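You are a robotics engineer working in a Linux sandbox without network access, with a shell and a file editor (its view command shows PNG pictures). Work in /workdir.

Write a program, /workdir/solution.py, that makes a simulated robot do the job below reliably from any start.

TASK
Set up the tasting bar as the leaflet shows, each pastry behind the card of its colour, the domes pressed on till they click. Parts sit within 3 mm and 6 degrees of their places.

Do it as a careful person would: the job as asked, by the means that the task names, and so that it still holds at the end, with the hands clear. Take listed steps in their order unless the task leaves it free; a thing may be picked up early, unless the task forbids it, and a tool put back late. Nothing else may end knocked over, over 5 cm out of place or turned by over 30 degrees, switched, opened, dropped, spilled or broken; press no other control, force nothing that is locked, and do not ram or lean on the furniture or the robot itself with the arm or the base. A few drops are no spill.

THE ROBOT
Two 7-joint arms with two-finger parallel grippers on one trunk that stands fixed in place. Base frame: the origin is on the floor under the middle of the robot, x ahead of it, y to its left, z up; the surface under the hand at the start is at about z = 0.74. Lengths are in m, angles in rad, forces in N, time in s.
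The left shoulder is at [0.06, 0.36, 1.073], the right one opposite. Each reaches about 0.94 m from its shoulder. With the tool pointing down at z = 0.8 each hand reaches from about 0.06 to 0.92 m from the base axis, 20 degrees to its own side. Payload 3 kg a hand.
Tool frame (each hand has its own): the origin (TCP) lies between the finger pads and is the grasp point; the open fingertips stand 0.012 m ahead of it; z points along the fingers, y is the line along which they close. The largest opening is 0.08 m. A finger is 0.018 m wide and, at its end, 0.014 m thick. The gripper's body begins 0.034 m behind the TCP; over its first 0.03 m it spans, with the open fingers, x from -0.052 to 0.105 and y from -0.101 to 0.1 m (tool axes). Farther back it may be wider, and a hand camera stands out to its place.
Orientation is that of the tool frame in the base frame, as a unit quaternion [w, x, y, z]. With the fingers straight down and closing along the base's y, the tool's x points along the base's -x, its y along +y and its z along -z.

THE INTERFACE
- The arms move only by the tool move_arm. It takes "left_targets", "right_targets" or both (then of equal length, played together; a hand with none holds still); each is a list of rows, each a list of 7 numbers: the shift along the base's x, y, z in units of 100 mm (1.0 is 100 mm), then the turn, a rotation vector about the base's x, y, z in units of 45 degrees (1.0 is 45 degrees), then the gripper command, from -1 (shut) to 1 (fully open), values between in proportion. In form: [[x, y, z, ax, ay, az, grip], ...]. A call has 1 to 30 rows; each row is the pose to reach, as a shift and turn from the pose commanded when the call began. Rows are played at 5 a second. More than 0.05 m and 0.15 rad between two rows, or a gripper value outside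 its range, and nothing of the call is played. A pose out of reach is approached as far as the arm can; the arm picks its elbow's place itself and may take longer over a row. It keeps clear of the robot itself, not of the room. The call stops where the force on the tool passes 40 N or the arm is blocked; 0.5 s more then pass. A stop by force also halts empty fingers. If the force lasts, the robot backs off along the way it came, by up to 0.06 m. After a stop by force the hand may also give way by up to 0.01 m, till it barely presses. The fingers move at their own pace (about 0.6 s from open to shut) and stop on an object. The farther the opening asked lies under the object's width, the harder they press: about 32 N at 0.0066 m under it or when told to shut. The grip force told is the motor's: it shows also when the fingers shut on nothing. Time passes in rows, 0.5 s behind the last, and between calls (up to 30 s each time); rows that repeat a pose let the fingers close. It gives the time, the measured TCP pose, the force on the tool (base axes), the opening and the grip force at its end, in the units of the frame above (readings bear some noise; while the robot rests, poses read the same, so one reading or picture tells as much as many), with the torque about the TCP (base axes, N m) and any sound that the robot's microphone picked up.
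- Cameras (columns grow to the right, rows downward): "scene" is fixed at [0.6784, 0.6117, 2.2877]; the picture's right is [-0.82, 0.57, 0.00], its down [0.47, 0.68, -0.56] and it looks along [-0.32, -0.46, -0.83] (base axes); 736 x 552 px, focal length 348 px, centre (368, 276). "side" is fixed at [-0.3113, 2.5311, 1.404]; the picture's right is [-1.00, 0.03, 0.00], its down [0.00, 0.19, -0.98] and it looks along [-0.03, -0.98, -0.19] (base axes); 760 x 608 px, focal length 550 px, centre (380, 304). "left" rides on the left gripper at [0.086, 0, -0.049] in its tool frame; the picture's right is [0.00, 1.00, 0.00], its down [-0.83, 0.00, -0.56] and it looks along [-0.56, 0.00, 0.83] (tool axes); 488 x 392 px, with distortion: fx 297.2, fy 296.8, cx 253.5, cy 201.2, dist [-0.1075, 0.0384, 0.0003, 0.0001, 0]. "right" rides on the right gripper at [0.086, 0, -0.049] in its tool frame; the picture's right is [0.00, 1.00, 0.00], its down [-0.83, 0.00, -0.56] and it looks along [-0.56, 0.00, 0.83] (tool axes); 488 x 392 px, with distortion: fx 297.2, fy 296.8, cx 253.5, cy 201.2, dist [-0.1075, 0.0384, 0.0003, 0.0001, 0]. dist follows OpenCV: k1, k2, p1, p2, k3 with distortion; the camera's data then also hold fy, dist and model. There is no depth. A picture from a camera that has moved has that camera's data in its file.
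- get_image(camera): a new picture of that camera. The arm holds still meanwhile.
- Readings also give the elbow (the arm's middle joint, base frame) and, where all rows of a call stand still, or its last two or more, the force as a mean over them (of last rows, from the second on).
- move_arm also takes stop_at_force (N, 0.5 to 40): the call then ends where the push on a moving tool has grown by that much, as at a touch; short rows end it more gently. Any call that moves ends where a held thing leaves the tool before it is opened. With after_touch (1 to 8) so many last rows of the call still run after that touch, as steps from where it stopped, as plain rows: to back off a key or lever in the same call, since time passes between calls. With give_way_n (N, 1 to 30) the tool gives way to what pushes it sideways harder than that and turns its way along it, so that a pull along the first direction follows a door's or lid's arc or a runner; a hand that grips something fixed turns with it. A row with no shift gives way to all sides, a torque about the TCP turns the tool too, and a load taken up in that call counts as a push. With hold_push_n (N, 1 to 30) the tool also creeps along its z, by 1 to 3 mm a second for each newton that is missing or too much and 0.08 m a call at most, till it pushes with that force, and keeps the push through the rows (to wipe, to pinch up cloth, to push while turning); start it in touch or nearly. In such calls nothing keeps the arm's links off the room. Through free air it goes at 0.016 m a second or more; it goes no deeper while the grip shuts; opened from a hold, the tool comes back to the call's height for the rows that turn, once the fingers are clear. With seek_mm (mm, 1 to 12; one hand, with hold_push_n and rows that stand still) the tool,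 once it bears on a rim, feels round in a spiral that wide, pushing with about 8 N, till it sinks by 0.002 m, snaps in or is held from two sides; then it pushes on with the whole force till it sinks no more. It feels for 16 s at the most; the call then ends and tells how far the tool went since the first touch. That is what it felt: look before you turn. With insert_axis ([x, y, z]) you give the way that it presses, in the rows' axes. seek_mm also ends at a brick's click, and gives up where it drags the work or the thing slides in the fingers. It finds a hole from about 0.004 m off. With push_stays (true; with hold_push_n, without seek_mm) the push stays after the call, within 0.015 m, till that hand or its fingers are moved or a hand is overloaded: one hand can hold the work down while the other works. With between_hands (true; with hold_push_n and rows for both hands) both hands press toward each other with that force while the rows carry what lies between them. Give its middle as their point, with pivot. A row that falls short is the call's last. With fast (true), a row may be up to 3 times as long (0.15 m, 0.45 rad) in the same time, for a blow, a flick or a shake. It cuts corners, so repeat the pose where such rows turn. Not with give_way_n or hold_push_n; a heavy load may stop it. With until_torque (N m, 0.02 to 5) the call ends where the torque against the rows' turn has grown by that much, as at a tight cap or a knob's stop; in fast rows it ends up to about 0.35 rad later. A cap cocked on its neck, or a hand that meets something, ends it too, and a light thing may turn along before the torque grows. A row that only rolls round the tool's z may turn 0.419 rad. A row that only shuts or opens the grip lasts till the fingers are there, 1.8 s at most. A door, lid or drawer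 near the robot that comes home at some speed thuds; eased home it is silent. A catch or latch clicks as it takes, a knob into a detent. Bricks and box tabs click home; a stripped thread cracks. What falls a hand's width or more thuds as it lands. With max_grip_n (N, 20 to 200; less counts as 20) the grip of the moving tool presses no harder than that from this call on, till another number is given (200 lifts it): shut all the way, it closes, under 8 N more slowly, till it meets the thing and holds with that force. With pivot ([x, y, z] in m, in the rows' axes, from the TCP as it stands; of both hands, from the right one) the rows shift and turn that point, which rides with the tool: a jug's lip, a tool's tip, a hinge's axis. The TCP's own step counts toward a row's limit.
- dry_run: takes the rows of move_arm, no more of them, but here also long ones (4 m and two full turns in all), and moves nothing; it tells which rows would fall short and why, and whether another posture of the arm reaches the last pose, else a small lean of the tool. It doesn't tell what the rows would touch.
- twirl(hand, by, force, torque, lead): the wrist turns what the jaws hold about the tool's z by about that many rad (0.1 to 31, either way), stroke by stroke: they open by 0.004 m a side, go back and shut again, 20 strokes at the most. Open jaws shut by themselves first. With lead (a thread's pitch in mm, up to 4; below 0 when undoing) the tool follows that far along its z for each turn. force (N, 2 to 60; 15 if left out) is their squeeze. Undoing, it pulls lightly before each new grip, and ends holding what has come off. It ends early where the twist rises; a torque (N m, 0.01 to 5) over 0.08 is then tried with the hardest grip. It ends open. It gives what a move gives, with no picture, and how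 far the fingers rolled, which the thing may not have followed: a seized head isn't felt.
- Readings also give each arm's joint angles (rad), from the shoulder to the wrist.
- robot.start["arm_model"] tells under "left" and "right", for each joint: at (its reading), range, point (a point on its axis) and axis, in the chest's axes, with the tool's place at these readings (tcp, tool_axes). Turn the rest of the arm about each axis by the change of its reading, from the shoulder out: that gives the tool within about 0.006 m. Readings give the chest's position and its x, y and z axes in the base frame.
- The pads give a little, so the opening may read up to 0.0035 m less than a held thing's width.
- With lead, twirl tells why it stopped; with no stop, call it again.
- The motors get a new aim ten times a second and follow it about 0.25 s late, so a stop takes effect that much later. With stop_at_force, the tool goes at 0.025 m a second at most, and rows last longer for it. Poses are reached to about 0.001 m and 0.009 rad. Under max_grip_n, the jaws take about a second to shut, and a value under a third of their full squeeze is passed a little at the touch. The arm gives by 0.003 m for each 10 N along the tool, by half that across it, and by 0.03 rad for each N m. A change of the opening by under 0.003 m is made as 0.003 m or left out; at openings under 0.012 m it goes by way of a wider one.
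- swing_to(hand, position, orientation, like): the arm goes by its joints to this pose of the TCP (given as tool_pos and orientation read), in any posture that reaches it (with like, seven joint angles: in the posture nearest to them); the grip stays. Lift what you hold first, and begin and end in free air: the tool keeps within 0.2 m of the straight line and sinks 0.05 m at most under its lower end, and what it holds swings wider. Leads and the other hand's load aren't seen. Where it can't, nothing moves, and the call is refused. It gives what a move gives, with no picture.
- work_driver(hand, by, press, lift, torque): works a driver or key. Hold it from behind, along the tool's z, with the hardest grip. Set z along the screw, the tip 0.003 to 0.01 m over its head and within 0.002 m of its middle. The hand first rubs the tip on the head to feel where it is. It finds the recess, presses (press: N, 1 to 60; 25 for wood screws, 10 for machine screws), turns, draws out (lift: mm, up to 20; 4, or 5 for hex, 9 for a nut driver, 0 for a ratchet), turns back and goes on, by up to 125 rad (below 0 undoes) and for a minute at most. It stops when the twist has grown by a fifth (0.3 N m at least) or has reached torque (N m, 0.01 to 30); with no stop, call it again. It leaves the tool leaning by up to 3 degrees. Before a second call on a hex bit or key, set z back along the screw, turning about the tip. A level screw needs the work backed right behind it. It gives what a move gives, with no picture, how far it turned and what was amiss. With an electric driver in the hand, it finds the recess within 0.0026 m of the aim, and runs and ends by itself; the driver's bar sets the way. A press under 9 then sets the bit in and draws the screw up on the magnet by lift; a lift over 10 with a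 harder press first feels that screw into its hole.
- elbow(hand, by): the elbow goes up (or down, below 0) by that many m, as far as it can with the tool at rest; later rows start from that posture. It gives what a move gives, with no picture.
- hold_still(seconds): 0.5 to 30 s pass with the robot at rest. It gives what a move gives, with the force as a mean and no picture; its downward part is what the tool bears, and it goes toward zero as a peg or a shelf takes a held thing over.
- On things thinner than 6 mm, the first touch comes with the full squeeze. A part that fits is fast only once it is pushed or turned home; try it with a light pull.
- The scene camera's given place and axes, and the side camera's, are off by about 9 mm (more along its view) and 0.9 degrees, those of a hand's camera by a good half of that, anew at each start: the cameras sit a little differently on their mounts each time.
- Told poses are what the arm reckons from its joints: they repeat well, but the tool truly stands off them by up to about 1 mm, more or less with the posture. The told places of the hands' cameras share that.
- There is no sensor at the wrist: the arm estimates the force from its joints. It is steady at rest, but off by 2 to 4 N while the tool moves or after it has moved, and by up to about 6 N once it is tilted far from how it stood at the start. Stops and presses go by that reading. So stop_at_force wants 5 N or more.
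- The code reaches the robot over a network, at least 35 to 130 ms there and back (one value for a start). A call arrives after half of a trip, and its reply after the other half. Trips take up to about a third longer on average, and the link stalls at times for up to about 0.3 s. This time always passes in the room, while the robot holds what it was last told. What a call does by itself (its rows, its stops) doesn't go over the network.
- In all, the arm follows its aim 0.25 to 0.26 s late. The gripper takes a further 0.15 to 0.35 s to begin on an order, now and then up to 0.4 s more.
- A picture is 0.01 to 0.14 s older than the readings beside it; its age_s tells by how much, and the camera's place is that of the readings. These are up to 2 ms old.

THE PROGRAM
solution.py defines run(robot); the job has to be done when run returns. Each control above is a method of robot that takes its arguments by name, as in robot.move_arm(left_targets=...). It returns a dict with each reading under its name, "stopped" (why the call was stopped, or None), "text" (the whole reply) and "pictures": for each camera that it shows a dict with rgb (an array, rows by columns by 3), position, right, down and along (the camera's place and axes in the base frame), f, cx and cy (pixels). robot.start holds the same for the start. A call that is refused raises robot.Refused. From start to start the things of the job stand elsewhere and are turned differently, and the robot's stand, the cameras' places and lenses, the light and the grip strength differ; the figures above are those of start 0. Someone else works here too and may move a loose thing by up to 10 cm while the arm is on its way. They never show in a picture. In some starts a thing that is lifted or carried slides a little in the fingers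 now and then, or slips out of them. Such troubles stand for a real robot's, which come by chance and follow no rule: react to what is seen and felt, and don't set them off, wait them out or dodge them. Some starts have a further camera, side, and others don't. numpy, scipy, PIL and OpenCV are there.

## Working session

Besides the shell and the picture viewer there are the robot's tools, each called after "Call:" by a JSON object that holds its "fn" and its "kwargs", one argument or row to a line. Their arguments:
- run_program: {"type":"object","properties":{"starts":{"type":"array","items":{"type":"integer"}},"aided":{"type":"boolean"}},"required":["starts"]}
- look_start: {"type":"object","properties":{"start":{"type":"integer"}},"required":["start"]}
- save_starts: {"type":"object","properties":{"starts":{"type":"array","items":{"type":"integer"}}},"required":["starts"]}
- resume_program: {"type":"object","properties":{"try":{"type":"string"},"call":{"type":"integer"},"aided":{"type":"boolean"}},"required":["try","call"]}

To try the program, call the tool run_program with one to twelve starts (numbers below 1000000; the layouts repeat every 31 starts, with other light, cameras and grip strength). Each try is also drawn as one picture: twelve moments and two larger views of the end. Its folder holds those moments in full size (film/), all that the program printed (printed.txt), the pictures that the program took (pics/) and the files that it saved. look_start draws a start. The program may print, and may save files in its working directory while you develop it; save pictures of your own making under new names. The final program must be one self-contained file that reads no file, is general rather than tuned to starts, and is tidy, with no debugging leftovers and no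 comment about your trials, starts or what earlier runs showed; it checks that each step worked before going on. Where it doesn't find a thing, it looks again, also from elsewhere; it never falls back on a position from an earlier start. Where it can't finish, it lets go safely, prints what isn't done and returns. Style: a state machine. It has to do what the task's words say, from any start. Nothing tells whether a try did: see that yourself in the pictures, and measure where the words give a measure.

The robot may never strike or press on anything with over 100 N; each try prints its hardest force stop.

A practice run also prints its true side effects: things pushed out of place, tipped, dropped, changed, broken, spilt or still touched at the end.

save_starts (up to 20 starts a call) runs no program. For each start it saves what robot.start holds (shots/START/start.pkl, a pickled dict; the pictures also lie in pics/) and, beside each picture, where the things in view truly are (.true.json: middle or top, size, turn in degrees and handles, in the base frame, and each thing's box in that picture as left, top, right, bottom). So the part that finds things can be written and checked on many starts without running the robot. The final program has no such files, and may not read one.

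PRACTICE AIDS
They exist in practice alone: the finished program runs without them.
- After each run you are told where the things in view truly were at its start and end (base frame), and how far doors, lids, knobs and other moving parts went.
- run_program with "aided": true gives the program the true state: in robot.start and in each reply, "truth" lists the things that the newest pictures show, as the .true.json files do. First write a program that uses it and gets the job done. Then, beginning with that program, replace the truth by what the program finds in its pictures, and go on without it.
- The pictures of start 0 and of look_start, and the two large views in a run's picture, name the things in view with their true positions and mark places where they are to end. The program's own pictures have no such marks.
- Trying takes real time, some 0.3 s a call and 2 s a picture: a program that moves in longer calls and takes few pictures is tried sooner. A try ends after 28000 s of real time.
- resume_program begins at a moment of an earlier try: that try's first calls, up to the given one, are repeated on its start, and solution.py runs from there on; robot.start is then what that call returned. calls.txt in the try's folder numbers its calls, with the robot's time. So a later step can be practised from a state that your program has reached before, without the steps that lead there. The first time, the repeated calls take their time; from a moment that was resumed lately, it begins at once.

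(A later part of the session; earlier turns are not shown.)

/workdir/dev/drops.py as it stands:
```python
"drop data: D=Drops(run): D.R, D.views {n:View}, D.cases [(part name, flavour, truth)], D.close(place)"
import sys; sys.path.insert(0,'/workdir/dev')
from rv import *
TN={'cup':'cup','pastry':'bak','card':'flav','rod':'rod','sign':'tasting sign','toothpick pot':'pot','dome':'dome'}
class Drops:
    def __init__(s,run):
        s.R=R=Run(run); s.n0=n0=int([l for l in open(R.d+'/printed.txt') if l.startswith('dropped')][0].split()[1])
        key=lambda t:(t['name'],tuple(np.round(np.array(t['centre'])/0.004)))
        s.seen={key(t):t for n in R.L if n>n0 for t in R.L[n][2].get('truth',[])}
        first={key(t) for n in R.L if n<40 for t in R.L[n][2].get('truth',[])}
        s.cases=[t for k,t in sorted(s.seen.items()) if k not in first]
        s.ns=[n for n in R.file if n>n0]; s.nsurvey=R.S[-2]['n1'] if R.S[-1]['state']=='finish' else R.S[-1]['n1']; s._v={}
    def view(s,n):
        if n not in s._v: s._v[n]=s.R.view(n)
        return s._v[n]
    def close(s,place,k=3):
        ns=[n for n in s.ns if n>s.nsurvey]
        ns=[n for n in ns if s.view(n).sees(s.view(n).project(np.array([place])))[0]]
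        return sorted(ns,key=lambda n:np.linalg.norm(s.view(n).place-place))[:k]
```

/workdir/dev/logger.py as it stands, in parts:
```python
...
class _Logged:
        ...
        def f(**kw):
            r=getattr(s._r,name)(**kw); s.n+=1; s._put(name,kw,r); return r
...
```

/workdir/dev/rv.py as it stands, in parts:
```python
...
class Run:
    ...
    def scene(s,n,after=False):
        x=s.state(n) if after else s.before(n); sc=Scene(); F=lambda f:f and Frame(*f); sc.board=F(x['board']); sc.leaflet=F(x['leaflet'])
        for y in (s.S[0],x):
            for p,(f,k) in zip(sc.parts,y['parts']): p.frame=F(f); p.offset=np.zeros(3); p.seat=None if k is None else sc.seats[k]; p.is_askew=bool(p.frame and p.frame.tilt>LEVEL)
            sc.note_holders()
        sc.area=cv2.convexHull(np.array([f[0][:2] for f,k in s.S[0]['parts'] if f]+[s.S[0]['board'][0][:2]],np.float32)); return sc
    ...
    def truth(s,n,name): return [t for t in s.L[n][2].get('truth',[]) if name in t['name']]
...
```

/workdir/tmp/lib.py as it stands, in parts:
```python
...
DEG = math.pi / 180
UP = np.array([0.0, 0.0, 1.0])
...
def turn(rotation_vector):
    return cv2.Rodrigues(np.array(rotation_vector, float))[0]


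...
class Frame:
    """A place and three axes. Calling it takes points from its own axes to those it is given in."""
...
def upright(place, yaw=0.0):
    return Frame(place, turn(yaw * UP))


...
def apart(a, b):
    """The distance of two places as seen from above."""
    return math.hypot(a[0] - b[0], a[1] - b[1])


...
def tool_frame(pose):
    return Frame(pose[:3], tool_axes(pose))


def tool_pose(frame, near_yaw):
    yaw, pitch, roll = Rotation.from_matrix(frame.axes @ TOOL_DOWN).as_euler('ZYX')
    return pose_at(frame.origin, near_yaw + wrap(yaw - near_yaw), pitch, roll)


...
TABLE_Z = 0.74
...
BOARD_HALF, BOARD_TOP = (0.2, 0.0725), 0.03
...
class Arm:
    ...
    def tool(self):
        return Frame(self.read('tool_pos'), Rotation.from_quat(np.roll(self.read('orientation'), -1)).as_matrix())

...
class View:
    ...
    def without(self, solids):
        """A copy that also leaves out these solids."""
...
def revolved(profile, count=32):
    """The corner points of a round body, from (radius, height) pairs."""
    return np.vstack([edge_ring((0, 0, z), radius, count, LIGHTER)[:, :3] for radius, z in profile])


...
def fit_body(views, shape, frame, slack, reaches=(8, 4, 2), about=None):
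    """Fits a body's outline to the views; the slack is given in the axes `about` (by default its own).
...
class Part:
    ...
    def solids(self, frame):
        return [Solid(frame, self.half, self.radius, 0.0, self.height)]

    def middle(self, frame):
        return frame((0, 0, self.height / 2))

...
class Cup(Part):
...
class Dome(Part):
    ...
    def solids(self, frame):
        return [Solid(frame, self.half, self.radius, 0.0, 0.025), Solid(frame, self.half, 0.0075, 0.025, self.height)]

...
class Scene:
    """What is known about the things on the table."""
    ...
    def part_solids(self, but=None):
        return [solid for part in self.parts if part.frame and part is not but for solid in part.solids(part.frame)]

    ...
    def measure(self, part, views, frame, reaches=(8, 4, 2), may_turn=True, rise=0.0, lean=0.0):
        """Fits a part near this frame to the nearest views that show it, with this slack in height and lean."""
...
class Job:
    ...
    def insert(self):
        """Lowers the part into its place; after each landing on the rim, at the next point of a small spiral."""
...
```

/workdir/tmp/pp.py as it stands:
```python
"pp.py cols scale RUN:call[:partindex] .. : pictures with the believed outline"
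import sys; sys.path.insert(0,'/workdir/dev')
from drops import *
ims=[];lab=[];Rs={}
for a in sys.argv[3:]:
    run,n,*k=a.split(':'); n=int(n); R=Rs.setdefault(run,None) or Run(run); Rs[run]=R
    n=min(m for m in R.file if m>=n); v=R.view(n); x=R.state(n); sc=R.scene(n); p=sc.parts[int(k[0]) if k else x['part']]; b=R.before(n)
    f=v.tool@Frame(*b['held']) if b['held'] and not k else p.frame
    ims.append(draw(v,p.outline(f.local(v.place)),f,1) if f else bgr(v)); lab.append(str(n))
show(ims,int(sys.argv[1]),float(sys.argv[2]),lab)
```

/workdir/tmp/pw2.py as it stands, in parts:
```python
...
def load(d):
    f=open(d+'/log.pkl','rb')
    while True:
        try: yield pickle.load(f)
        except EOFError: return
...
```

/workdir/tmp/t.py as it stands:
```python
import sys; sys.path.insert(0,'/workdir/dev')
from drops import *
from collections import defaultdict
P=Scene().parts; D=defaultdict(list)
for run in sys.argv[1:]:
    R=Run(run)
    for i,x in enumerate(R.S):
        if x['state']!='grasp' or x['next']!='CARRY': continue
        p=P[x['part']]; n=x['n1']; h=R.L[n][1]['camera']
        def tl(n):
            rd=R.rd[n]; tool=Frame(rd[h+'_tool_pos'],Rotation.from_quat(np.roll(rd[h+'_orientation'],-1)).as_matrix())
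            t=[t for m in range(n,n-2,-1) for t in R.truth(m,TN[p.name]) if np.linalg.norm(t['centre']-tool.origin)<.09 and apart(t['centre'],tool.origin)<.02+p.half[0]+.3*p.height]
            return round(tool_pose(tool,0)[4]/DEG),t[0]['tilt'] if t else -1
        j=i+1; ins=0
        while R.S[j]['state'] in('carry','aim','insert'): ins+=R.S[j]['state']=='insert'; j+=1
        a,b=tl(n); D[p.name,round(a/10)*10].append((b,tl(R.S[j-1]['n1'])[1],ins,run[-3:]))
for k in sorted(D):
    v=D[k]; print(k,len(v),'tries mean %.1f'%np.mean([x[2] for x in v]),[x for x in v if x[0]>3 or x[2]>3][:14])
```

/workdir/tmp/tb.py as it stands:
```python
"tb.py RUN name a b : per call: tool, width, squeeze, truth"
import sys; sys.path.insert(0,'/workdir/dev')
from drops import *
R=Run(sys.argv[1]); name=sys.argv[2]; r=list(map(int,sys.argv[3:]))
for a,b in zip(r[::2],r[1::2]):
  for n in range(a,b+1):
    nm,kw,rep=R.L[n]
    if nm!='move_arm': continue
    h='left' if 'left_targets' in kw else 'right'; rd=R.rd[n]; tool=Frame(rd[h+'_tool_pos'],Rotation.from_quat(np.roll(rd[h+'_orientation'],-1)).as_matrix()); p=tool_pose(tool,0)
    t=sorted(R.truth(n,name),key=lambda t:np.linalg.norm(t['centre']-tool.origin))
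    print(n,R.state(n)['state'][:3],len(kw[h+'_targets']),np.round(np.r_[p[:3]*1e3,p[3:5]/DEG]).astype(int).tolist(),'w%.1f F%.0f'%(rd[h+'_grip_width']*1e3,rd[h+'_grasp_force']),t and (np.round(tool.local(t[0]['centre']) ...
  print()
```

```bash
cd /workdir; sed -i "s/h=R.L\[n\]\[1\]\['camera'\]/h=R.L[n][1].get('camera') or ('left' if 'left_targets' in R.L[n][1] else 'right')/" tmp/t.py; cp tmp/t.py tmp/tilt.py; python3 tmp/t.py $(ls runs | grep -E '^0(33|42|49|54)_')
```

```text
('card', -20) 3 tries mean 1.0 []
('card', -10) 112 tries mean 1.3 [(90, 90, 1, 't47'), (0, 1, 6, 't36'), (90, 90, 1, '311'), (0, 2, 6, '318'), (0, 3, 5, '319')]
('card', 0) 4 tries mean 2.0 []
('card', 10) 20 tries mean 1.2 []
('card', 20) 5 tries mean 1.0 []
('card', 30) 1 tries mean 1.0 []
('card', 40) 1 tries mean 1.0 []
('card', 60) 2 tries mean 1.5 [(90, 2, 2, 't47'), (90, 0, 1, '311')]
('cup', -20) 3 tries mean 1.0 []
('cup', -10) 11 tries mean 3.4 [(0, 9, 18, '318'), (0, 11, 6, '318'), (0, 0, 5, '318')]
('cup', 0) 89 tries mean 1.4 [(0, 7, 5, '117'), (0, 0, 5, '123'), (0, 8, 5, '123'), (0, 7, 7, '316'), (0, 0, 5, '318'), (0, 0, 10, '318')]
('cup', 10) 39 tries mean 1.0 []
('cup', 20) 2 tries mean 1.0 []
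('cup', 30) 2 tries mean 1.0 []
('cup', 40) 2 tries mean 1.0 []
('dome', -20) 2 tries mean 1.0 []
('dome', -10) 6 tries mean 1.8 [(0, 1, 6, '120')]
('dome', 0) 126 tries mean 1.1 [(-1, -1, 4, 't47'), (-1, -1, 6, 't51'), (-1, -1, 7, 't51'), (-1, -1, 5, 't51')]
('dome', 10) 15 tries mean 1.1 []
('dome', 30) 2 tries mean 1.0 []
('dome', 40) 1 tries mean 2.0 []
('pastry', -20) 20 tries mean 1.0 []
('pastry', -10) 36 tries mean 1.0 []
('pastry', 0) 74 tries mean 1.0 []
('pastry', 10) 6 tries mean 1.0 []
('pastry', 20) 1 tries mean 1.0 []
('pastry', 30) 4 tries mean 1.0 []
('pastry', 40) 5 tries mean 1.0 []
('rod', -20) 5 tries mean 1.0 []
('rod', -10) 16 tries mean 1.0 []
('rod', 0) 70 tries mean 1.1 [(0, 4, 7, '316')]
('rod', 10) 8 tries mean 1.0 [(90, 90, 1, '316')]
('rod', 20) 1 tries mean 1.0 []
('rod', 40) 2 tries mean 1.0 [(90, 1, 1, '315'), (90, 1, 1, '316')]
('sign', -10) 2 tries mean 2.0 []
('sign', 0) 32 tries mean 1.0 []
('sign', 10) 2 tries mean 1.0 []
('toothpick pot', -10) 4 tries mean 1.0 []
('toothpick pot', 0) 32 tries mean 1.0 []
```

```bash
cd /workdir; cat > tmp/t.py <<'E'
import sys; sys.path.insert(0,'/workdir/dev')
from drops import *
P=Scene().parts; A=[]
for run in sys.argv[1:]:
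    R=Run(run); o=[]
    for i,x in enumerate(R.S):
        if x['state']!='insert' or R.S[i-2]['state']!='carry' or P[x['part']].name!='cup' or x['seat'] is None: continue
        n=x['n0']+1; h='left' if 'left_targets' in R.L[n][1] else 'right'; sc=R.scene(n); rd=R.rd[n]; tool=Frame(rd[h+'_tool_pos'],Rotation.from_quat(np.roll(rd[h+'_orientation'],-1)).as_matrix())
        t=[t for t in R.truth(n,'cup') if apart(t['centre'],tool.origin)<.03]; B=[c for m in range(n,0,-1) for c in R.truth(m,'tasting board')][0]
        if not t: continue
        w=upright(B['centre'],sc.board.yaw)((sc.seats[x['seat']].frame.origin[0],0,0)); held=Frame(*R.S[i-1]['held']); lv=turn(tool_pose(tool,0)[3]*UP)
        bel=P[x['part']].middle(tool@held); goal=(tool_frame(R.S[i-1]['goal'])@held).origin
        e=[((a-b)@lv)[:2]*1e3 for a,b in ((t[0]['centre'],w),(t[0]['centre'],bel),(goal,w))]; ok=x['next']!='AIM'
        A.append(np.r_[np.ravel(e),ok,tool_pose(tool,0)[4]/DEG,h=='left'])
        if not ok: o.append('%s p%.0f e(%.1f,%.1f) held(%.1f,%.1f) goal(%.1f,%.1f)'%(h[0],tool_pose(tool,0)[4]/DEG,*np.ravel(e)))
    if o: print(run[1:3],run[9:],' | '.join(o))
A=np.array(A); print(len(A),A.mean(0).round(2),A.std(0).round(2))
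for p in (-10,0,10): k=abs(A[:,7]-p)<4; print(p,k.sum(),A[k].mean(0).round(2))
E
python3 tmp/t.py $(ls runs | grep -E '^0(42|49|54)_')
```

```text
42 34 l p-0 e(1.3,0.1) held(1.1,0.5) goal(0.4,0.1)
42 53 r p0 e(0.6,0.5) held(2.6,-0.1) goal(-1.3,0.2)
49 104 l p-0 e(1.5,0.1) held(1.0,-0.3) goal(0.9,-0.1)
49 117 l p0 e(0.2,0.0) held(0.5,0.3) goal(0.4,-0.1) | l p0 e(0.8,0.0) held(0.5,0.0) goal(0.8,-0.2)
49 123 l p-1 e(0.8,-0.0) held(0.4,0.1) goal(0.9,0.5) | l p-0 e(1.0,-0.5) held(-0.2,-0.3) goal(1.4,-0.4)
54 313 l p10 e(-0.1,0.1) held(1.4,0.9) goal(-0.6,-0.8)
54 316 l p-1 e(1.0,0.1) held(0.5,0.2) goal(0.4,0.1) | l p-0 e(0.3,0.2) held(0.3,0.0) goal(0.5,-0.4)
54 318 l p-0 e(1.0,0.0) held(0.3,0.3) goal(1.2,-0.6) | l p-0 e(2.0,0.0) held(0.9,0.7) goal(1.5,-0.7) | l p-10 e(2.4,-1.6) held(0.5,0.3) goal(1.7,-1.1) | l p-10 e(2.0,-0.9) held(1.4,0.1) goal(0.6,-0.8) | l p-10 e(1.3,-0.6) held(0.3,0.3) goal(0.7,-0.9)
54 319 l p-0 e(1.3,0.0) held(0.1,0.3) goal(0.9,-0.3)
122 [ 0.64 -0.02  0.44 -0.05  0.22  0.01  0.87  2.56  0.88] [0.72 0.59 0.66 0.47 0.62 0.55 0.34 8.49 0.33]
-10 11 [ 1.34 -0.34  0.74  0.    0.54 -0.19  0.73 -9.94  0.91]
0 72 [ 0.65  0.02  0.44 -0.06  0.26  0.01  0.83 -0.04  0.81]
10 32 [ 0.4   0.03  0.43 -0.05  0.    0.11  0.97 10.    1.  ]
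```

```bash
cd /workdir; cp tmp/t.py tmp/ce.py; for b in 49 54; do python3 tmp/t.py $(ls runs | grep -E "^0${b}_") | tail -4; done; cat dev/src/20_board.py; sed -n 1,135p dev/src/15_edges.py
```

```text
48 [ 0.62  0.15  0.29 -0.1   0.33  0.19  0.9   1.21  0.85] [0.62 0.52 0.54 0.44 0.45 0.43 0.31 6.69 0.35]
-10 4 [ 1.42  0.01  0.86 -0.51  0.44  0.53  1.   -9.93  0.75]
0 32 [ 0.61  0.13  0.23 -0.11  0.44  0.15  0.84 -0.05  0.81]
10 10 [0.32 0.21 0.21 0.06 0.09 0.15 1.   9.95 1.  ]
50 [ 0.72 -0.23  0.56 -0.03  0.22 -0.21  0.82  2.69  0.9 ] [0.73 0.59 0.57 0.55 0.71 0.59 0.38 7.59 0.3 ]
-10 5 [ 1.41 -0.61  0.77  0.48  0.68 -0.86  0.4  -9.94  1.  ]
0 29 [ 0.74 -0.11  0.52 -0.04  0.29 -0.18  0.83 -0.06  0.83]
10 15 [ 0.43 -0.29  0.65 -0.15 -0.13 -0.05  0.93 10.05  1.  ]


# ---------------------------------------------------------------- the board and the cameras' calibration

OFF_BOARD = np.array([-1.0, 0.0, 1.0])
PAD_FRONT, PAD_THICK, PAD_TIP, PAD_ROOT = 0.009, 0.009, 0.0088, -0.0062


def board_rim(eye):
    """The top edges of the board that stand against the table."""
    (x, y), z = BOARD_HALF, BOARD_TOP
    rim = np.vstack([edge_line((-x + 0.005, s * y, z), (x - 0.005, s * y, z), (0, s, 0), 50, OFF_BOARD) for s in (1, -1)]
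                    + [edge_line((s * x, -y + 0.005, z), (s * x, y - 0.005, z), (s, 0, 0), 30, OFF_BOARD) for s in (1, -1)])
    return rim[facing(rim, eye) < -0.01]


def board_band(eye):
    """The edges of the patterned band on the board's front."""
    x, y, low, high = 0.1957, -BOARD_HALF[1], 0.0078, 0.0241
    band = np.vstack([edge_line((-x, y, z), (x, y, z), (0, 0, s), 50, -OFF_BOARD) for s, z in ((1, high), (-1, low))]
                     + [edge_line((s * x, y, low + 0.002), (s * x, y, high - 0.002), (s, 0, 0), 6, -OFF_BOARD) for s in (1, -1)])
    return band[unit(eye - band[:, :3])[:, 1] < -0.25]


def board_outline(eye):
    z = BOARD_TOP - 0.0008
    cuts = [edge_ring((POT_WELL_X, WELL_Y, z), 0.0178, 24, LIGHTER)]
    cuts += [edge_ring((x, HOLE_Y, z), 0.005, 12, LIGHTER) for x in HOLE_X]
    for x in WELL_X:
        cuts.append(edge_ring((x, WELL_Y, z), 0.027, 24, LIGHTER))
        for s in (1, -1):
            y = SLOT_Y + s * 0.002
            cuts.append(edge_line((x - 0.022, y, z), (x + 0.022, y, z), (0, s, 0), 8, LIGHTER))
            cuts.append(edge_line((x + s * 0.0255, SLOT_Y - 0.0005, z), (x + s * 0.0255, SLOT_Y + 0.0005, z),
                                  (s, 0, 0), 3, LIGHTER))
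    cuts = np.vstack(cuts)
    return np.vstack([board_rim(eye), board_band(eye), cuts[np.abs(facing(cuts, eye)) < unit(eye - cuts[:, :3])[:, 2]]])


def pad_outline(opening):
    """The edges of the two black finger pads, in the tool frame."""
    lines = []
    for s in (1, -1):
        inner, outer = s * opening / 2, s * (opening / 2 + PAD_THICK)
        lines += [
            edge_line((PAD_FRONT, outer, PAD_ROOT + 0.002), (PAD_FRONT, outer, PAD_TIP - 0.002), (0, s, 0), 12, LIGHTER),
            edge_line((PAD_FRONT, inner + s * 0.001, PAD_TIP), (PAD_FRONT, outer - s * 0.002, PAD_TIP), (0, 0, 1), 10, LIGHTER),
            edge_line((-PAD_FRONT, inner + s * 0.001, PAD_ROOT), (-PAD_FRONT, inner + s * 0.005, PAD_ROOT), (0, 0, -1), 8, LIGHTER),
            edge_line((-PAD_FRONT, inner, PAD_ROOT + 0.001), (-PAD_FRONT, inner, PAD_ROOT + 0.004), (0, -s, 0), 6, LIGHTER)]
    return np.vstack(lines)


def find_pads(views):
    """The shift of the camera that puts the pads where a coarse search finds them in the views' mean."""
    view = views[0]
    light = cv2.GaussianBlur(np.log(np.mean([v.colour.mean(axis=2) for v in views], axis=0)), (0, 0), 1.5)
    outline = pad_outline(view.opening)
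    step = np.arange(-0.018, 0.0181, 0.0015)
    shifts = corners(step, step, 1.5 * step)
    view.correct(np.zeros(6))
    sides = [view.tool(outline[:, :3] + s * 0.0018 * outline[:, 3:6]) for s in (1, -1)]
    outer, inner = [sample(light, view.project(p - (shifts @ view.told.axes.T)[:, None])) for p in sides]
    return shifts[np.argmax(np.clip(outer - inner, -0.5, 0.8).mean(axis=1))]


def is_board(view):
    return (view.red > 0.16) & (view.yellow > 0.03) & (view.red + view.yellow > 0.3)


def spot_board(views):
    """A coarse frame of the board, its front told from its back by the dark slots; None if it isn't seen."""
    found = spot(views, [Patch(is_board, BOARD_TOP, BOARD_HALF, 0, 0.02)], TABLE_Z, None, 0.004, 2 * DEG, 0.3, 1)
    if not found:
        return None
    board = fit_body(views, board_rim, found[0][1], (0.02, 0.02, 0, 0, 0, 0.1), (10, 5)).frame
    slots = corners(np.add.outer(WELL_X, np.linspace(-0.02, 0.02, 9)).ravel(), [SLOT_Y], [BOARD_TOP])
    across = np.linspace(-0.008, 0.008, 17)[:, None, None] * np.array([0, 1, 0])

    def slot_depth(trial):
        depth = 0.0
        for view in views:
            pixels = view.project(trial(slots + across))
            light = sample(view.light, pixels)
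            depth += np.sum((np.median(light, axis=0) - light.min(axis=0))[view.sees(pixels).all(axis=0)])
        return depth

    return max((upright(board.origin, board.yaw + half_turn) for half_turn in (0, math.pi)), key=slot_depth)


def calibrate(views, coarse):
    """Corrects one camera's seat from its finger pads and the board. Returns the fit of the board."""
    camera, first = views[0].camera, views[0]
    mean = np.mean([view.colour for view in views], axis=0)
    unknowns = np.r_[camera.correction, np.zeros(6)]
    slack = np.array([0.02, 0.02, 0.02, 0.03, 0.03, 0.03, 0.05, 0.05, 0.02, 0, 0, 0.1])
    for reach in (10, 5, 3, 2):
        board, shape = coarse.moved(unknowns[6:]), board_rim if reach > 3 else board_outline
        pads = Match(first, pad_outline(first.opening), first.tool, max(3, reach * 0.6), mean)
        matches = [Match(view, shape(board.local(view.place)), board, reach) for view in views]

        def misses(trial):
            for view in views:
                view.correct(trial[:6])
            trial_board = coarse.moved(trial[6:])
            return np.concatenate([match.misses(trial_board) for match in matches] + [pads.misses(first.tool)] * 3)

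        unknowns = solve(misses, unknowns, slack, reach)
        count = int(np.sum(np.abs(misses(unknowns)) < 1.0))
        camera.correction = unknowns[:6]
        for view in views:
            view.update()
    seen = sum(match.seen for match in matches) + 3 * pads.seen
    return Fit(coarse.moved(unknowns[6:]), count / max(1, seen), count, seen)


# ---------------------------------------------------------------- fitting outlines to pictures
# An outline is an array with a row per edge point: place, outward normal, tangent, and the mix of (red, green, blue)
# that rises outward across the edge. The tangent's length tells over how many pixels to each side the edge is averaged.

LIGHTER = np.array([1, 1, 1]) / 3


def edge_line(a, b, normal, count, mix, spread=1.0):
    a, b = np.array(a, float), np.array(b, float)
    places = a + (b - a) * np.linspace(0, 1, count)[:, None]
    return np.hstack([places, np.tile(np.r_[normal, spread * unit(b - a), mix], (count, 1))])


def edge_ring(centre, radius, count, mix):
    angle = np.arange(count) * 2 * math.pi / count
    out = np.c_[np.cos(angle), np.sin(angle), 0 * angle]
    return np.hstack([np.array(centre) + radius * out, out, np.cross(UP, out), np.tile(mix, (count, 1))])


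def revolved(profile, count=32):
    """The corner points of a round body, from (radius, height) pairs."""
    return np.vstack([edge_ring((0, 0, z), radius, count, LIGHTER)[:, :3] for radius, z in profile])


def silhouette(points, eye, count, mix):
    """The outline of the convex body with these corner points, as seen from the eye."""
    look = unit(points.mean(axis=0) - eye)
    right = unit(np.cross(look, (0.3, 0.1, 1.0)))
    flat = (points - eye) @ np.c_[right, np.cross(look, right)] / ((points - eye) @ look)[:, None]
    order = cv2.convexHull((flat * 1000).astype(np.float32), returnPoints=False).ravel()
    order = np.r_[order, order[0]]
    run = np.r_[0, np.cumsum(np.linalg.norm(np.diff(flat[order], axis=0), axis=1))]
    at = np.interp((np.arange(count) + 0.5) / count * run[-1], run, np.arange(len(run)))
    a, b = points[order[at.astype(int)]], points[order[at.astype(int) + 1]]
    places = a + (b - a) * (at % 1)[:, None]
    normals = unit(np.cross(b - a, places - eye))
    normals *= np.sign(np.sum(normals * (places - points.mean(axis=0)), axis=1))[:, None]
    return np.hstack([places, normals, unit(np.cross(places - eye, normals)), np.tile(mix, (count, 1))])


def facing(outline, eye):
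    """How far each edge's normal points toward the eye, from -1 to 1."""
    return np.sum(unit(eye - outline[:, :3]) * outline[:, 3:6], axis=1)


class Match:
    """The edges of a picture that lie within `reach` pixels of an outline."""

    def __init__(self, view, outline, frame, reach, colour=None):
        pixels = view.project(frame(outline[:, :3]))
        along = unit(view.project(frame(outline[:, :3] + outline[:, 6:9] * 1e-4)) - pixels)
        across = np.c_[-along[:, 1], along[:, 0]]
        outward = view.project(frame(outline[:, :3] + outline[:, 3:6] * 1e-4)) - pixels
        across *= np.where(np.sum(outward * across, axis=1) < 0, -1, 1)[:, None]
        offsets = np.arange(-reach - 1, reach + 1.01, 0.5)
        scan = pixels[:, None] + offsets[:, None] * across[:, None]
        image = view.colour if colour is None else colour
        spread = along * np.linalg.norm(outline[:, 6:9], axis=1, keepdims=True)
        profile = sum(sample(image, scan + k * spread[:, None]) for k in (-1, 0, 1)) / 3
        level = np.sum(profile * outline[:, None, 9:], axis=2) / (0.15 + profile.mean(axis=(1, 2)))[:, None]
        slope = level[:, 2:] - level[:, :-2]
        peak, row = 1 + np.argmax(slope[:, 1:-1], axis=1), np.arange(len(outline))
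        before, top, after = slope[row, peak - 1], slope[row, peak], slope[row, peak + 1]
        fine = np.clip(0.5 * (before - after) / np.minimum(before - 2 * top + after, -1e-9), -1, 1)
        found = pixels + (offsets[peak + 1] + 0.5 * fine)[:, None] * across
        visible = view.sees if colour is None else view.inside
        seen = visible(pixels) & visible(found)
        good = seen & (top > 0.03) & (top >= before) & (top >= after)
        self.view, self.seen = view, int(seen.sum())
        self.points, self.found, self.across = outline[good, :3], found[good], across[good]

    def misses(self, frame):
        return np.sum((self.view.project(frame(self.points)) - self.found) * self.across, axis=1)


def solve(misses, start, slack, reach):
    """Robust least squares over the unknowns that have some slack; the slack also ties them to zero."""
    free, scale = np.flatnonzero(slack), max(0.6, reach / 4)

    def after(step):
        unknowns = start.copy()
        unknowns[free] += step * slack[free]
        return unknowns

    def residuals(step):
        e = misses(after(step))
        return np.r_[np.sign(e) * scale * np.sqrt(np.log1p((e / scale) ** 2)), after(step)[free] / slack[free]]

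    return after(least_squares(residuals, np.zeros(len(free)), ftol=1e-4, x_scale=1.0, max_nfev=25).x)


Fit = namedtuple('Fit', 'frame share count seen')


def fit_body(views, shape, frame, slack, reaches=(8, 4, 2), about=None):
    """Fits a body's outline to the views; the slack is given in the axes `about` (by default its own).

    Returns its frame, and the share and count of the edge points that fit, out of those that are seen.
    """
    about = about or frame
    held, change, slack = about.inverse() @ frame, np.zeros(6), np.array(slack, float)
    for reach in reaches:
        frame = about.moved(change) @ held
        matches = [Match(view, shape(frame.local(view.place)), frame, reach) for view in views]

        def misses(trial):
            trial_frame = about.moved(trial) @ held
            return np.concatenate([match.misses(trial_frame) for match in matches])

        change = solve(misses, change, slack, reach)
    count, seen = int(np.sum(np.abs(misses(change)) < 1.2)), sum(match.seen for match in matches)
    return Fit(about.moved(change) @ held, count / max(1, seen), count, seen)


# ---------------------------------------------------------------- spotting things by their colour
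# A patch is a rounded rectangle at some height that a colour test fills, with a rim round it that it leaves empty.

Patch = namedtuple('Patch', 'test height half radius rim')


def level_map(views, test, grid, z):
    """On the level z: 1 where the views pass the test, -1 where they fail it, 0 where none sees the place."""
    points = np.dstack([*grid, np.full(grid[0].shape, z)])
    total, weights = np.zeros(grid[0].shape), np.zeros(grid[0].shape)
    for view in views:
        distance2 = np.sum((points - view.place) ** 2, axis=2)
        near = distance2 < 0.7 ** 2
        pixels = view.project(points[near])
        weight = view.sees(pixels) / distance2[near] ** 2
        total[near] += weight * (2 * sample(test(view).astype(np.float32), pixels) - 1)
        weights[near] += weight
    return (total / np.maximum(weights, 1e-9)).astype(np.float32)
```

```bash
cd /workdir; cat > tmp/ge.py <<'E'
"first attempts: true-believed part, believed-true seat for board-fit variants"
import sys; sys.path.insert(0,'/workdir/dev')
from drops import *
P=Scene().parts; A=[]
for run in sys.argv[2:]:
    R=Run(run)
    for i,x in enumerate(R.S):
        if x['state']!='insert' or R.S[i-2]['state']!='carry' or x['seat'] is None: continue
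        a=R.S[i-1]; ns=[m for m in R.file if a['n0']<m<=a['n1']]
        if len(ns)!=2 or not R.file[ns[1]]: continue
        n=ns[1]; sc=R.scene(n); p=sc.parts[x['part']]; seat=sc.seats[x['seat']]; vs=[R.view(m) for m in ns]; held=Frame(*a['held']); tool=vs[1].tool
        bel=p.middle(tool@held); t=[t for t in R.truth(n,TN[p.name])+R.truth(n-1,TN[p.name]) if np.linalg.norm(t['centre']-bel)<.012]; B=[c for m in range(n,0,-1) for c in R.truth(m,'tasting board')][0]
        if not t: continue
        w=upright(B['centre'],sc.board.yaw)(seat.frame.origin+[0,.0005,0]); lv=turn(tool_pose(tool,0)[3]*UP)
        m=[v.without([*p.solids(v.tool@held),*sc.part_solids()]) for v in vs]; ab=sc.board@seat.frame
        fs=[fit_body(v,board_outline,sc.board,(.002,.002,z,0,0,.004),about=sc.board@upright((*seat.frame.origin[:2],BOARD_TOP))) for v,z in ((m[:1],0),(m[1:],0),(m,0),(m[:1],.001),(m[1:],.001),(m,.001))]
        A.append(dict(run=run,kind=p.name,pitch=tool_pose(tool,0)[4]/DEG,ok=x['next']!='AIM',held=((t[0]['centre']-bel)@lv)*1e3,goal=[((f.frame(seat.frame.origin)-w)@lv)*1e3 for f in fs],z=[(f.frame.origin[2]-TABLE_Z)*1e3 for f in fs],share=[f.share for f in fs],count=[f.count for f in fs]))
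pickle.dump(A,open(sys.argv[1],'wb'))
E
(python3 tmp/ge.py tmp/g1.pkl $(ls runs | grep -E "^049_") & python3 tmp/ge.py tmp/g2.pkl $(ls runs | grep -E "^054_"); wait); cat > tmp/ge2.py <<'E'
import pickle,numpy as np
A=sum([pickle.load(open('/workdir/tmp/g%d.pkl'%i,'rb')) for i in (1,2)],[])
for k in dict.fromkeys(a['kind'] for a in A):
    B=[a for a in A if a['kind']==k]; h=np.array([a['held'] for a in B]); g=np.array([a['goal'] for a in B]); e=(h[:,None]+g)[:,:,:2]
    print(k,len(B),'ok %.2f'%np.mean([a['ok'] for a in B]),'held',h.mean(0).round(2),h.std(0).round(2),'z',np.mean([a['z'][3:] for a in B],0).round(2),np.std([a['z'][3:] for a in B],0).round(2))
    print('   x',' '.join('%.2f±%.2f'%(m,s) for m,s in zip(e.mean(0)[:,0],e.std(0)[:,0])),' y',e.std(0)[:,1].round(2),'share',np.mean([a['share'] for a in B],0).round(2))
E
python3 tmp/ge2.py
```

```text
cup 98 ok 0.86 held [ 0.44 -0.02 -0.36] [0.57 0.46 0.71] z [-0.07  0.12  0.02] [0.46 0.46 0.46]
   x 0.47±0.56 0.71±0.58 0.58±0.55 0.48±0.50 0.62±0.48 0.54±0.48  y [0.48 0.46 0.46 0.48 0.45 0.46] share [0.91 0.79 0.84 0.93 0.83 0.87]
pastry 96 ok 1.00 held [-0.07  0.01  0.04] [0.75 0.45 0.72] z [-0.11  0.05 -0.03] [0.46 0.51 0.48]
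   x -0.07±0.76 0.11±0.76 0.00±0.75 -0.03±0.72 0.01±0.70 -0.01±0.69  y [0.52 0.52 0.5  0.51 0.48 0.48] share [0.9  0.78 0.84 0.91 0.83 0.86]
card 95 ok 0.85 held [-0.79 -0.03 -0.67] [1.   0.43 0.7 ] z [0.15 0.18 0.16] [0.37 0.41 0.4 ]
   x -0.68±1.16 -0.58±1.22 -0.65±1.14 -0.78±1.16 -0.73±1.20 -0.78±1.14  y [0.5  0.57 0.48 0.54 0.58 0.49] share [0.92 0.94 0.93 0.93 0.95 0.94]
toothpick pot 13 ok 1.00 held [-0.12 -0.19 -0.93] [0.62 0.34 0.71] z [-0.09 -0.08 -0.03] [0.42 0.35 0.44]
   x 0.03±0.79 0.05±0.71 0.05±0.76 0.12±0.63 0.12±0.68 0.09±0.60  y [0.51 0.56 0.48 0.49 0.46 0.48] share [0.94 0.75 0.87 0.94 0.75 0.87]
rod 47 ok 1.00 held [0.23 0.02 1.19] [0.76 0.44 1.64] z [0.01 0.07 0.06] [0.39 0.39 0.41]
   x 0.07±0.88 0.02±0.85 0.05±0.86 0.03±0.80 -0.05±0.76 -0.02±0.77  y [0.58 0.53 0.54 0.55 0.5  0.54] share [0.97 0.97 0.97 0.98 0.98 0.98]
sign 23 ok 0.91 held [-1.    0.13  1.56] [0.6  0.44 1.13] z [0.12 0.02 0.11] [0.47 0.46 0.51]
   x -1.29±0.89 -1.35±1.19 -1.36±1.20 -1.33±0.69 -1.20±0.85 -1.36±0.79  y [0.53 0.55 0.53 0.5  0.49 0.49] share [0.99 0.96 0.97 0.99 0.97 0.98]
dome 8 ok 0.75 held [-0.19  0.05 -0.55] [0.61 0.61 1.17] z [0.1  0.16 0.14] [0.52 0.49 0.5 ]
   x 0.21±0.95 0.31±0.82 0.29±0.93 0.08±0.83 0.12±0.67 0.12±0.77  y [0.64 0.66 0.68 0.58 0.52 0.54] share [0.89 0.86 0.87 0.91 0.89 0.89]
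```

```bash
cd /workdir; python3 - <<'E'
import pickle,numpy as np
A=sum([pickle.load(open('/workdir/tmp/g%d.pkl'%i,'rb')) for i in (1,2)],[])
for k in ('cup','card','sign'):
    for ok in (1,0):
        e=np.array([(a['held']+a['goal'][1])[:2] for a in A if a['kind']==k and a['ok']==ok]); print(k,ok,len(e),e.mean(0).round(2),e.std(0).round(2),np.sort(e[:,0]).round(1) if not ok else np.percentile(e[:,0],[0,10,90,100]).round(1))
E
cat > tmp/t.py <<'E'
import sys; sys.path.insert(0,'/workdir/dev')
from drops import *
P=Scene().parts; A=[]
V=[[(0.0238,0),(0.0258,0.003),(0.0258,0.02)],[(0.0248,0),(0.0258,0.003),(0.0258,0.02)],[(0.0258,0),(0.0258,0.02)],[(0.0238,0),(0.0258,0.003),(0.0252,0.02)],[(0.0244,0),(0.0258,0.003),(0.0258,0.0195)]]
for run in sys.argv[1:]:
    R=Run(run)
    for i,x in enumerate(R.S):
        if x['state']!='grasp' or x['next']!='CARRY' or P[x['part']].name!='cup': continue
        n=min(m for m in R.file if m>x['n0']); sc=R.scene(n); p=sc.parts[x['part']]; vs=[R.view(x['n0']),R.view(n)]
        t=[t for t in R.truth(n,'cup') if apart(t['centre'],p.frame.origin)<.01]; lv=turn(tool_pose(vs[1].tool,0)[3]*UP); o=[]
        if not t or p.frame.origin[2]>.745: continue
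        for b in V:
            Cup.BODY=revolved(b); f=sc.measure(p,vs,p.frame,(6,3,2),may_turn=False,rise=.001); o.append(np.r_[(t[0]['centre']-p.middle(f.frame))@lv*1e3,f.share])
        A.append(o)
A=np.array(A); print(len(A)); print(A.mean(0).round(2)); print(A.std(0).round(2))
E
python3 tmp/t.py $(ls runs | grep -E "^0(49|54)_")
```

```text
cup 1 84 [0.62 0.02] [0.53 0.46] [-0.5 -0.1  1.3  2.1]
cup 0 14 [ 1.25 -0.31] [0.53 0.32] [0.4 0.5 0.8 0.9 1.  1.2 1.2 1.3 1.3 1.4 1.4 1.7 1.7 2.6]
card 1 81 [-0.38 -0.16] [1.04 0.57] [-2.7 -1.7  0.8  2.5]
card 0 14 [-1.77  0.25] [1.48 0.49] [-3.8 -3.4 -3.1 -2.9 -2.6 -2.4 -2.3 -2.2 -1.7 -1.2 -0.6 -0.4  0.   1.8]
sign 1 21 [-1.14 -0.01] [1.   0.56] [-3.4 -2.2 -0.2  1.3]
sign 0 2 [-3.64 -0.02] [0.51 0.43] [-4.1 -3.1]
99
[[ 0.42 -0.07 -0.4   0.85]
 [ 0.26 -0.07 -0.37  0.75]
 [-0.38 -0.1  -0.05  0.63]
 [ 0.87 -0.07 -1.22  0.83]
 [ 0.51 -0.07 -0.98  0.83]]
[[0.43 0.41 0.48 0.07]
 [0.45 0.41 0.48 0.08]
 [0.62 0.44 0.68 0.09]
 [0.46 0.41 0.45 0.08]
 [0.43 0.41 0.48 0.08]]
```

```bash
cd /workdir; sed -i 's/^V=.*/V=[[(0.0238,0),(0.0258,0.003),(0.0263,0.02)],[(0.0238,0),(0.0258,0.003),(0.0258,0.0205)],[(0.0235,0),(0.0258,0.003),(0.0258,0.021)],[(0.0238,0),(0.026,0.003),(0.026,0.0205)],[(0.0234,0),(0.0256,0.003),(0.026,0.0205)],[(0.024,0),(0.0258,0.003),(0.0258,0.0207)]]/' tmp/t.py; python3 tmp/t.py $(ls runs | grep -E "^0(49|54)_"); python3 tmp/pp.py 4 0.7 054_start318:295 054_start318:321 054_start318:331 054_start318:336
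```

```text
99
[[-0.08 -0.08  0.49  0.81]
 [ 0.21 -0.07  0.11  0.84]
 [ 0.02 -0.06  0.65  0.83]
 [-0.28 -0.07  0.64  0.84]
 [ 0.32 -0.07  0.32  0.83]
 [ 0.13 -0.07  0.34  0.8 ]]
[[0.45 0.41 0.65 0.08]
 [0.44 0.41 0.48 0.08]
 [0.45 0.41 0.5  0.08]
 [0.42 0.41 0.54 0.08]
 [0.44 0.41 0.52 0.08]
 [0.45 0.41 0.49 0.09]]
```

View /workdir/tmp/a.png

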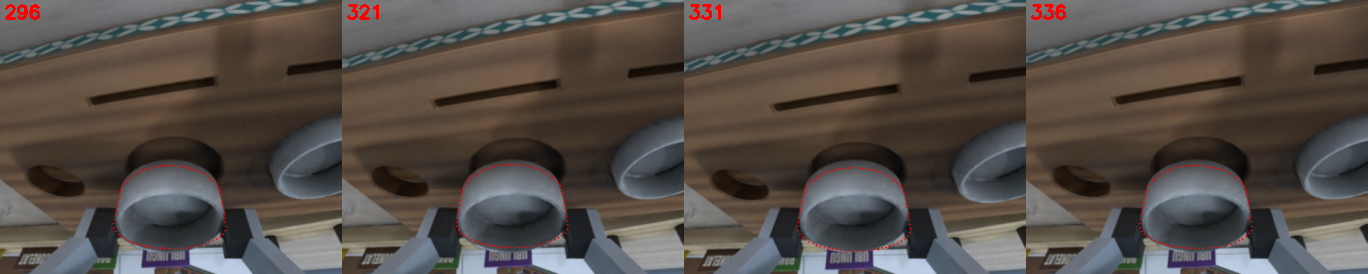

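```bash
cd /workdir; grep -n "rod" runs/054_start316/trace.txt | cut -c1-170 | head -26; n=$(grep "rod" runs/054_start316/trace.txt | grep -B16 "not in its" | head -1 | cut -d' ' -f1); python3 tmp/tb.py 054_start316 rod $n $((n+45)) | cut -c1-100
```

```text
168:659 951 choose > APPROACH rod r cost 3 yaw 150>148 pitch 0 Seat
169:659 967 approach > GRASP rod r M(0.4,-0.3 0.82 98)
170:668 976 grasp > CARRY rod r M(-0.0,-0.1 0.91 96) H(0.0,0.0 p0.0 y0.0 0.75 46)
171:675 978 carry > AIM rod r
172:677 983 aim > INSERT rod r H(0.0,0.0 p0.0 y0.0 0.07 4) B(-0.4,0.1 0.93 70) left20.1 H(0.0,0.0 p0.0 y0.0 0.03 2) B(-0.2,-0.1 0.91 63)
173:682 989 insert > AIM rod r left28.4 left68.1
174:687 989 aim > INSERT rod r H(0.0,0.0 p0.0 y0.0 0.03 2) B(-0.2,-0.1 0.96 72)
175:688 996 insert > AIM rod r left36.0
176:692 996 aim > INSERT rod r H(0.0,0.0 p0.0 y0.0 0.06 4) B(-0.2,-0.2 0.97 73)
177:693 1002 insert > AIM rod r left36.0
178:697 1002 aim > INSERT rod r H(0.0,0.0 p0.0 y0.0 0.06 4) B(0.0,-0.2 0.95 69)
179:698 1008 insert > AIM rod r left35.9
180:702 1008 aim > INSERT rod r H(0.0,0.0 p0.0 y0.0 0.15 11) B(-0.3,-0.3 0.93 69)
181:703 1015 insert > AIM rod r left35.8
182:707 1015 aim > INSERT rod r H(0.0,0.0 p0.0 y0.0 0.27 19) B(-0.2,-0.5 0.93 69)
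183:708 1022 insert > AIM rod r left36.1
184:712 1022 aim > INSERT rod r H(0.0,-14.9 p0.0 y0.0 0.78 56) B(-0.2,-0.1 0.94 67)
185:713 1027 insert > RELEASE rod r left20.9
186:716 1031 release > CHECK rod r
187:718 1032 check > SURVEY rod r B(-0.1,-0.5 1.00 73) !!is not in its place
188:720 1100 survey > CHOOSE rod r Rto(-0.2,-0.1 0.93 179) Rdo(0.3,0.1 0.93 146) Rdo(1.2,-0.9 0.92 141) Rdo(0.2,0.3 0.84 134) Rdo(1.6,0.0 0.87 105) Rca(2.2,-0.2 0.85 195)
189:776 1100 choose > APPROACH rod r cost 30 yaw 17>-0 pitch 10 Spot
190:776 1135 approach > GRASP rod r M(0.3,0.3 0.81 116) M(0.3,0.3 0.83 119)
191:780 1148 grasp > CARRY rod r M(-0.0,0.1 0.73 91) M(-0.1,-0.0 0.85 107) left2.4 H(0.0,0.0 p0.0 y0.0 0.29 2)
192:790 1153 carry > AIM rod r
193:792 1157 aim > INSERT rod r H(0.0,0.0 p0.0 y0.0 0.17 1) H(0.0,0.0 p0.0 y0.0 0.29 2)
677 car 7 [678, -145, 919, 148, 0] w6.6 F26 ([5, -7, 73], 0.846, 8)  
679 aim 2 [679, -143, 916, 148, 0] w6.6 F26 ([5, -6, 72], 0.844, 8)  
680 aim 8 [679, -144, 908, 148, 0] w6.6 F26 ([4, -6, 73], 0.835, 8) stopped in row 5 (right hand): t
681 aim 6 [678, -144, 908, 148, 0] w6.6 F26 ([5, -5, 73], 0.835, 8) stopped in row 3 (right hand): t
683 ins 8 [679, -145, 908, 148, 0] w6.6 F26 ([5, -7, 73], 0.835, 8) stopped in row 2 (right hand): t
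684 ins 8 [678, -145, 908, 148, 0] w6.6 F26 ([5, -5, 73], 0.835, 8) stopped in row 3 (right hand): t
685 ins 18 [679, -144, 908, 148, 0] w6.8 F26 ([6, -5, 73], 0.835, 7) stopped in row 3 (right hand): 
686 ins 18 [679, -144, 908, 148, 0] w6.8 F26 ([6, -6, 73], 0.835, 7) stopped in row 4 (right hand): 
687 ins 4 [678, -144, 930, 148, 0] w6.8 F26 ([5, -5, 72], 0.858, 7)  
689 ins 5 [678, -145, 912, 148, 0] w6.8 F26 ([6, -5, 73], 0.839, 8)  
690 ins 20 [678, -144, 908, 148, 0] w6.8 F26 ([5, -5, 73], 0.835, 7) stopped in row 6 (right hand): 
691 ins 19 [678, -144, 908, 148, 0] w6.8 F25 ([5, -5, 73], 0.835, 7) stopped in row 4 (right hand): 
692 ins 4 [678, -144, 930, 148, 0] w6.8 F26 ([6, -4, 73], 0.857, 7)  
694 ins 5 [678, -144, 912, 148, 0] w6.8 F26 ([5, -5, 72], 0.84, 7)  
695 ins 21 [677, -144, 908, 148, 0] w6.8 F26 ([6, -4, 73], 0.835, 7) stopped in row 6 (right hand): 
696 ins 18 [677, -144, 908, 148, 0] w6.8 F26 ([6, -3, 72], 0.836, 7) stopped in row 3 (right hand): 
697 ins 4 [677, -144, 930, 148, 0] w6.8 F26 ([5, -4, 73], 0.857, 7)  
699 ins 5 [678, -146, 912, 148, 0] w6.8 F26 ([5, -3, 73], 0.839, 6)  
700 ins 21 [678, -145, 908, 148, 0] w6.8 F26 ([5, -3, 72], 0.836, 6) stopped in row 5 (right hand): 
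701 ins 19 [679, -145, 908, 148, 0] w6.8 F26 ([5, -2, 72], 0.836, 6) stopped in row 3 (right hand): 
702 ins 4 [677, -145, 929, 148, 0] w6.8 F26 ([5, -2, 72], 0.857, 6)  
704 ins 5 [679, -144, 913, 148, 0] w6.8 F26 ([5, -2, 73], 0.84, 6)  
705 ins 21 [679, -143, 908, 148, 0] w6.8 F26 ([5, -1, 72], 0.836, 6) stopped in row 6 (right hand): 
706 ins 18 [678, -143, 908, 148, 0] w6.8 F26 ([4, -1, 72], 0.836, 5) stopped in row 4 (right hand): 
707 ins 4 [678, -143, 929, 148, 0] w6.8 F26 ([5, -1, 72], 0.857, 5)  
709 ins 5 [676, -144, 912, 148, 0] w6.8 F26 ([6, -1, 72], 0.84, 6)  
710 ins 21 [676, -144, 908, 148, 0] w6.8 F26 ([5, -1, 73], 0.835, 6) stopped in row 6 (right hand): 
711 ins 18 [677, -145, 908, 148, 0] w6.8 F26 ([5, 0, 73], 0.835, 5) stopped in row 3 (right hand): t
712 ins 4 [676, -145, 929, 148, 0] w6.8 F26 ([4, 0, 72], 0.857, 5)  
714 ins 1 [679, -145, 926, 148, 0] w6.8 F26 ([5, 0, 72], 0.854, 5)  
715 ins 20 [679, -145, 908, 148, 0] w6.8 F26 ([4, 0, 72], 0.836, 5) stopped in row 12 (right hand): 
716 ins 11 [680, -145, 908, 148, 0] w6.8 F26 ([4, 0, 71], 0.836, 4) stopped in row 4 (right hand): t
717 rel 3 [680, -145, 908, 148, 0] w23.8 F0 ([-58, -31, 130], 0.778, 90)  
718 rel 6 [680, -145, 967, 148, 0] w23.8 F0 ([-58, -32, 190], 0.778, 90)  
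720 che 5 [680, -145, 1018, 148, 0] w23.8 F0 ([-58, -32, 240], 0.778, 90)  
```

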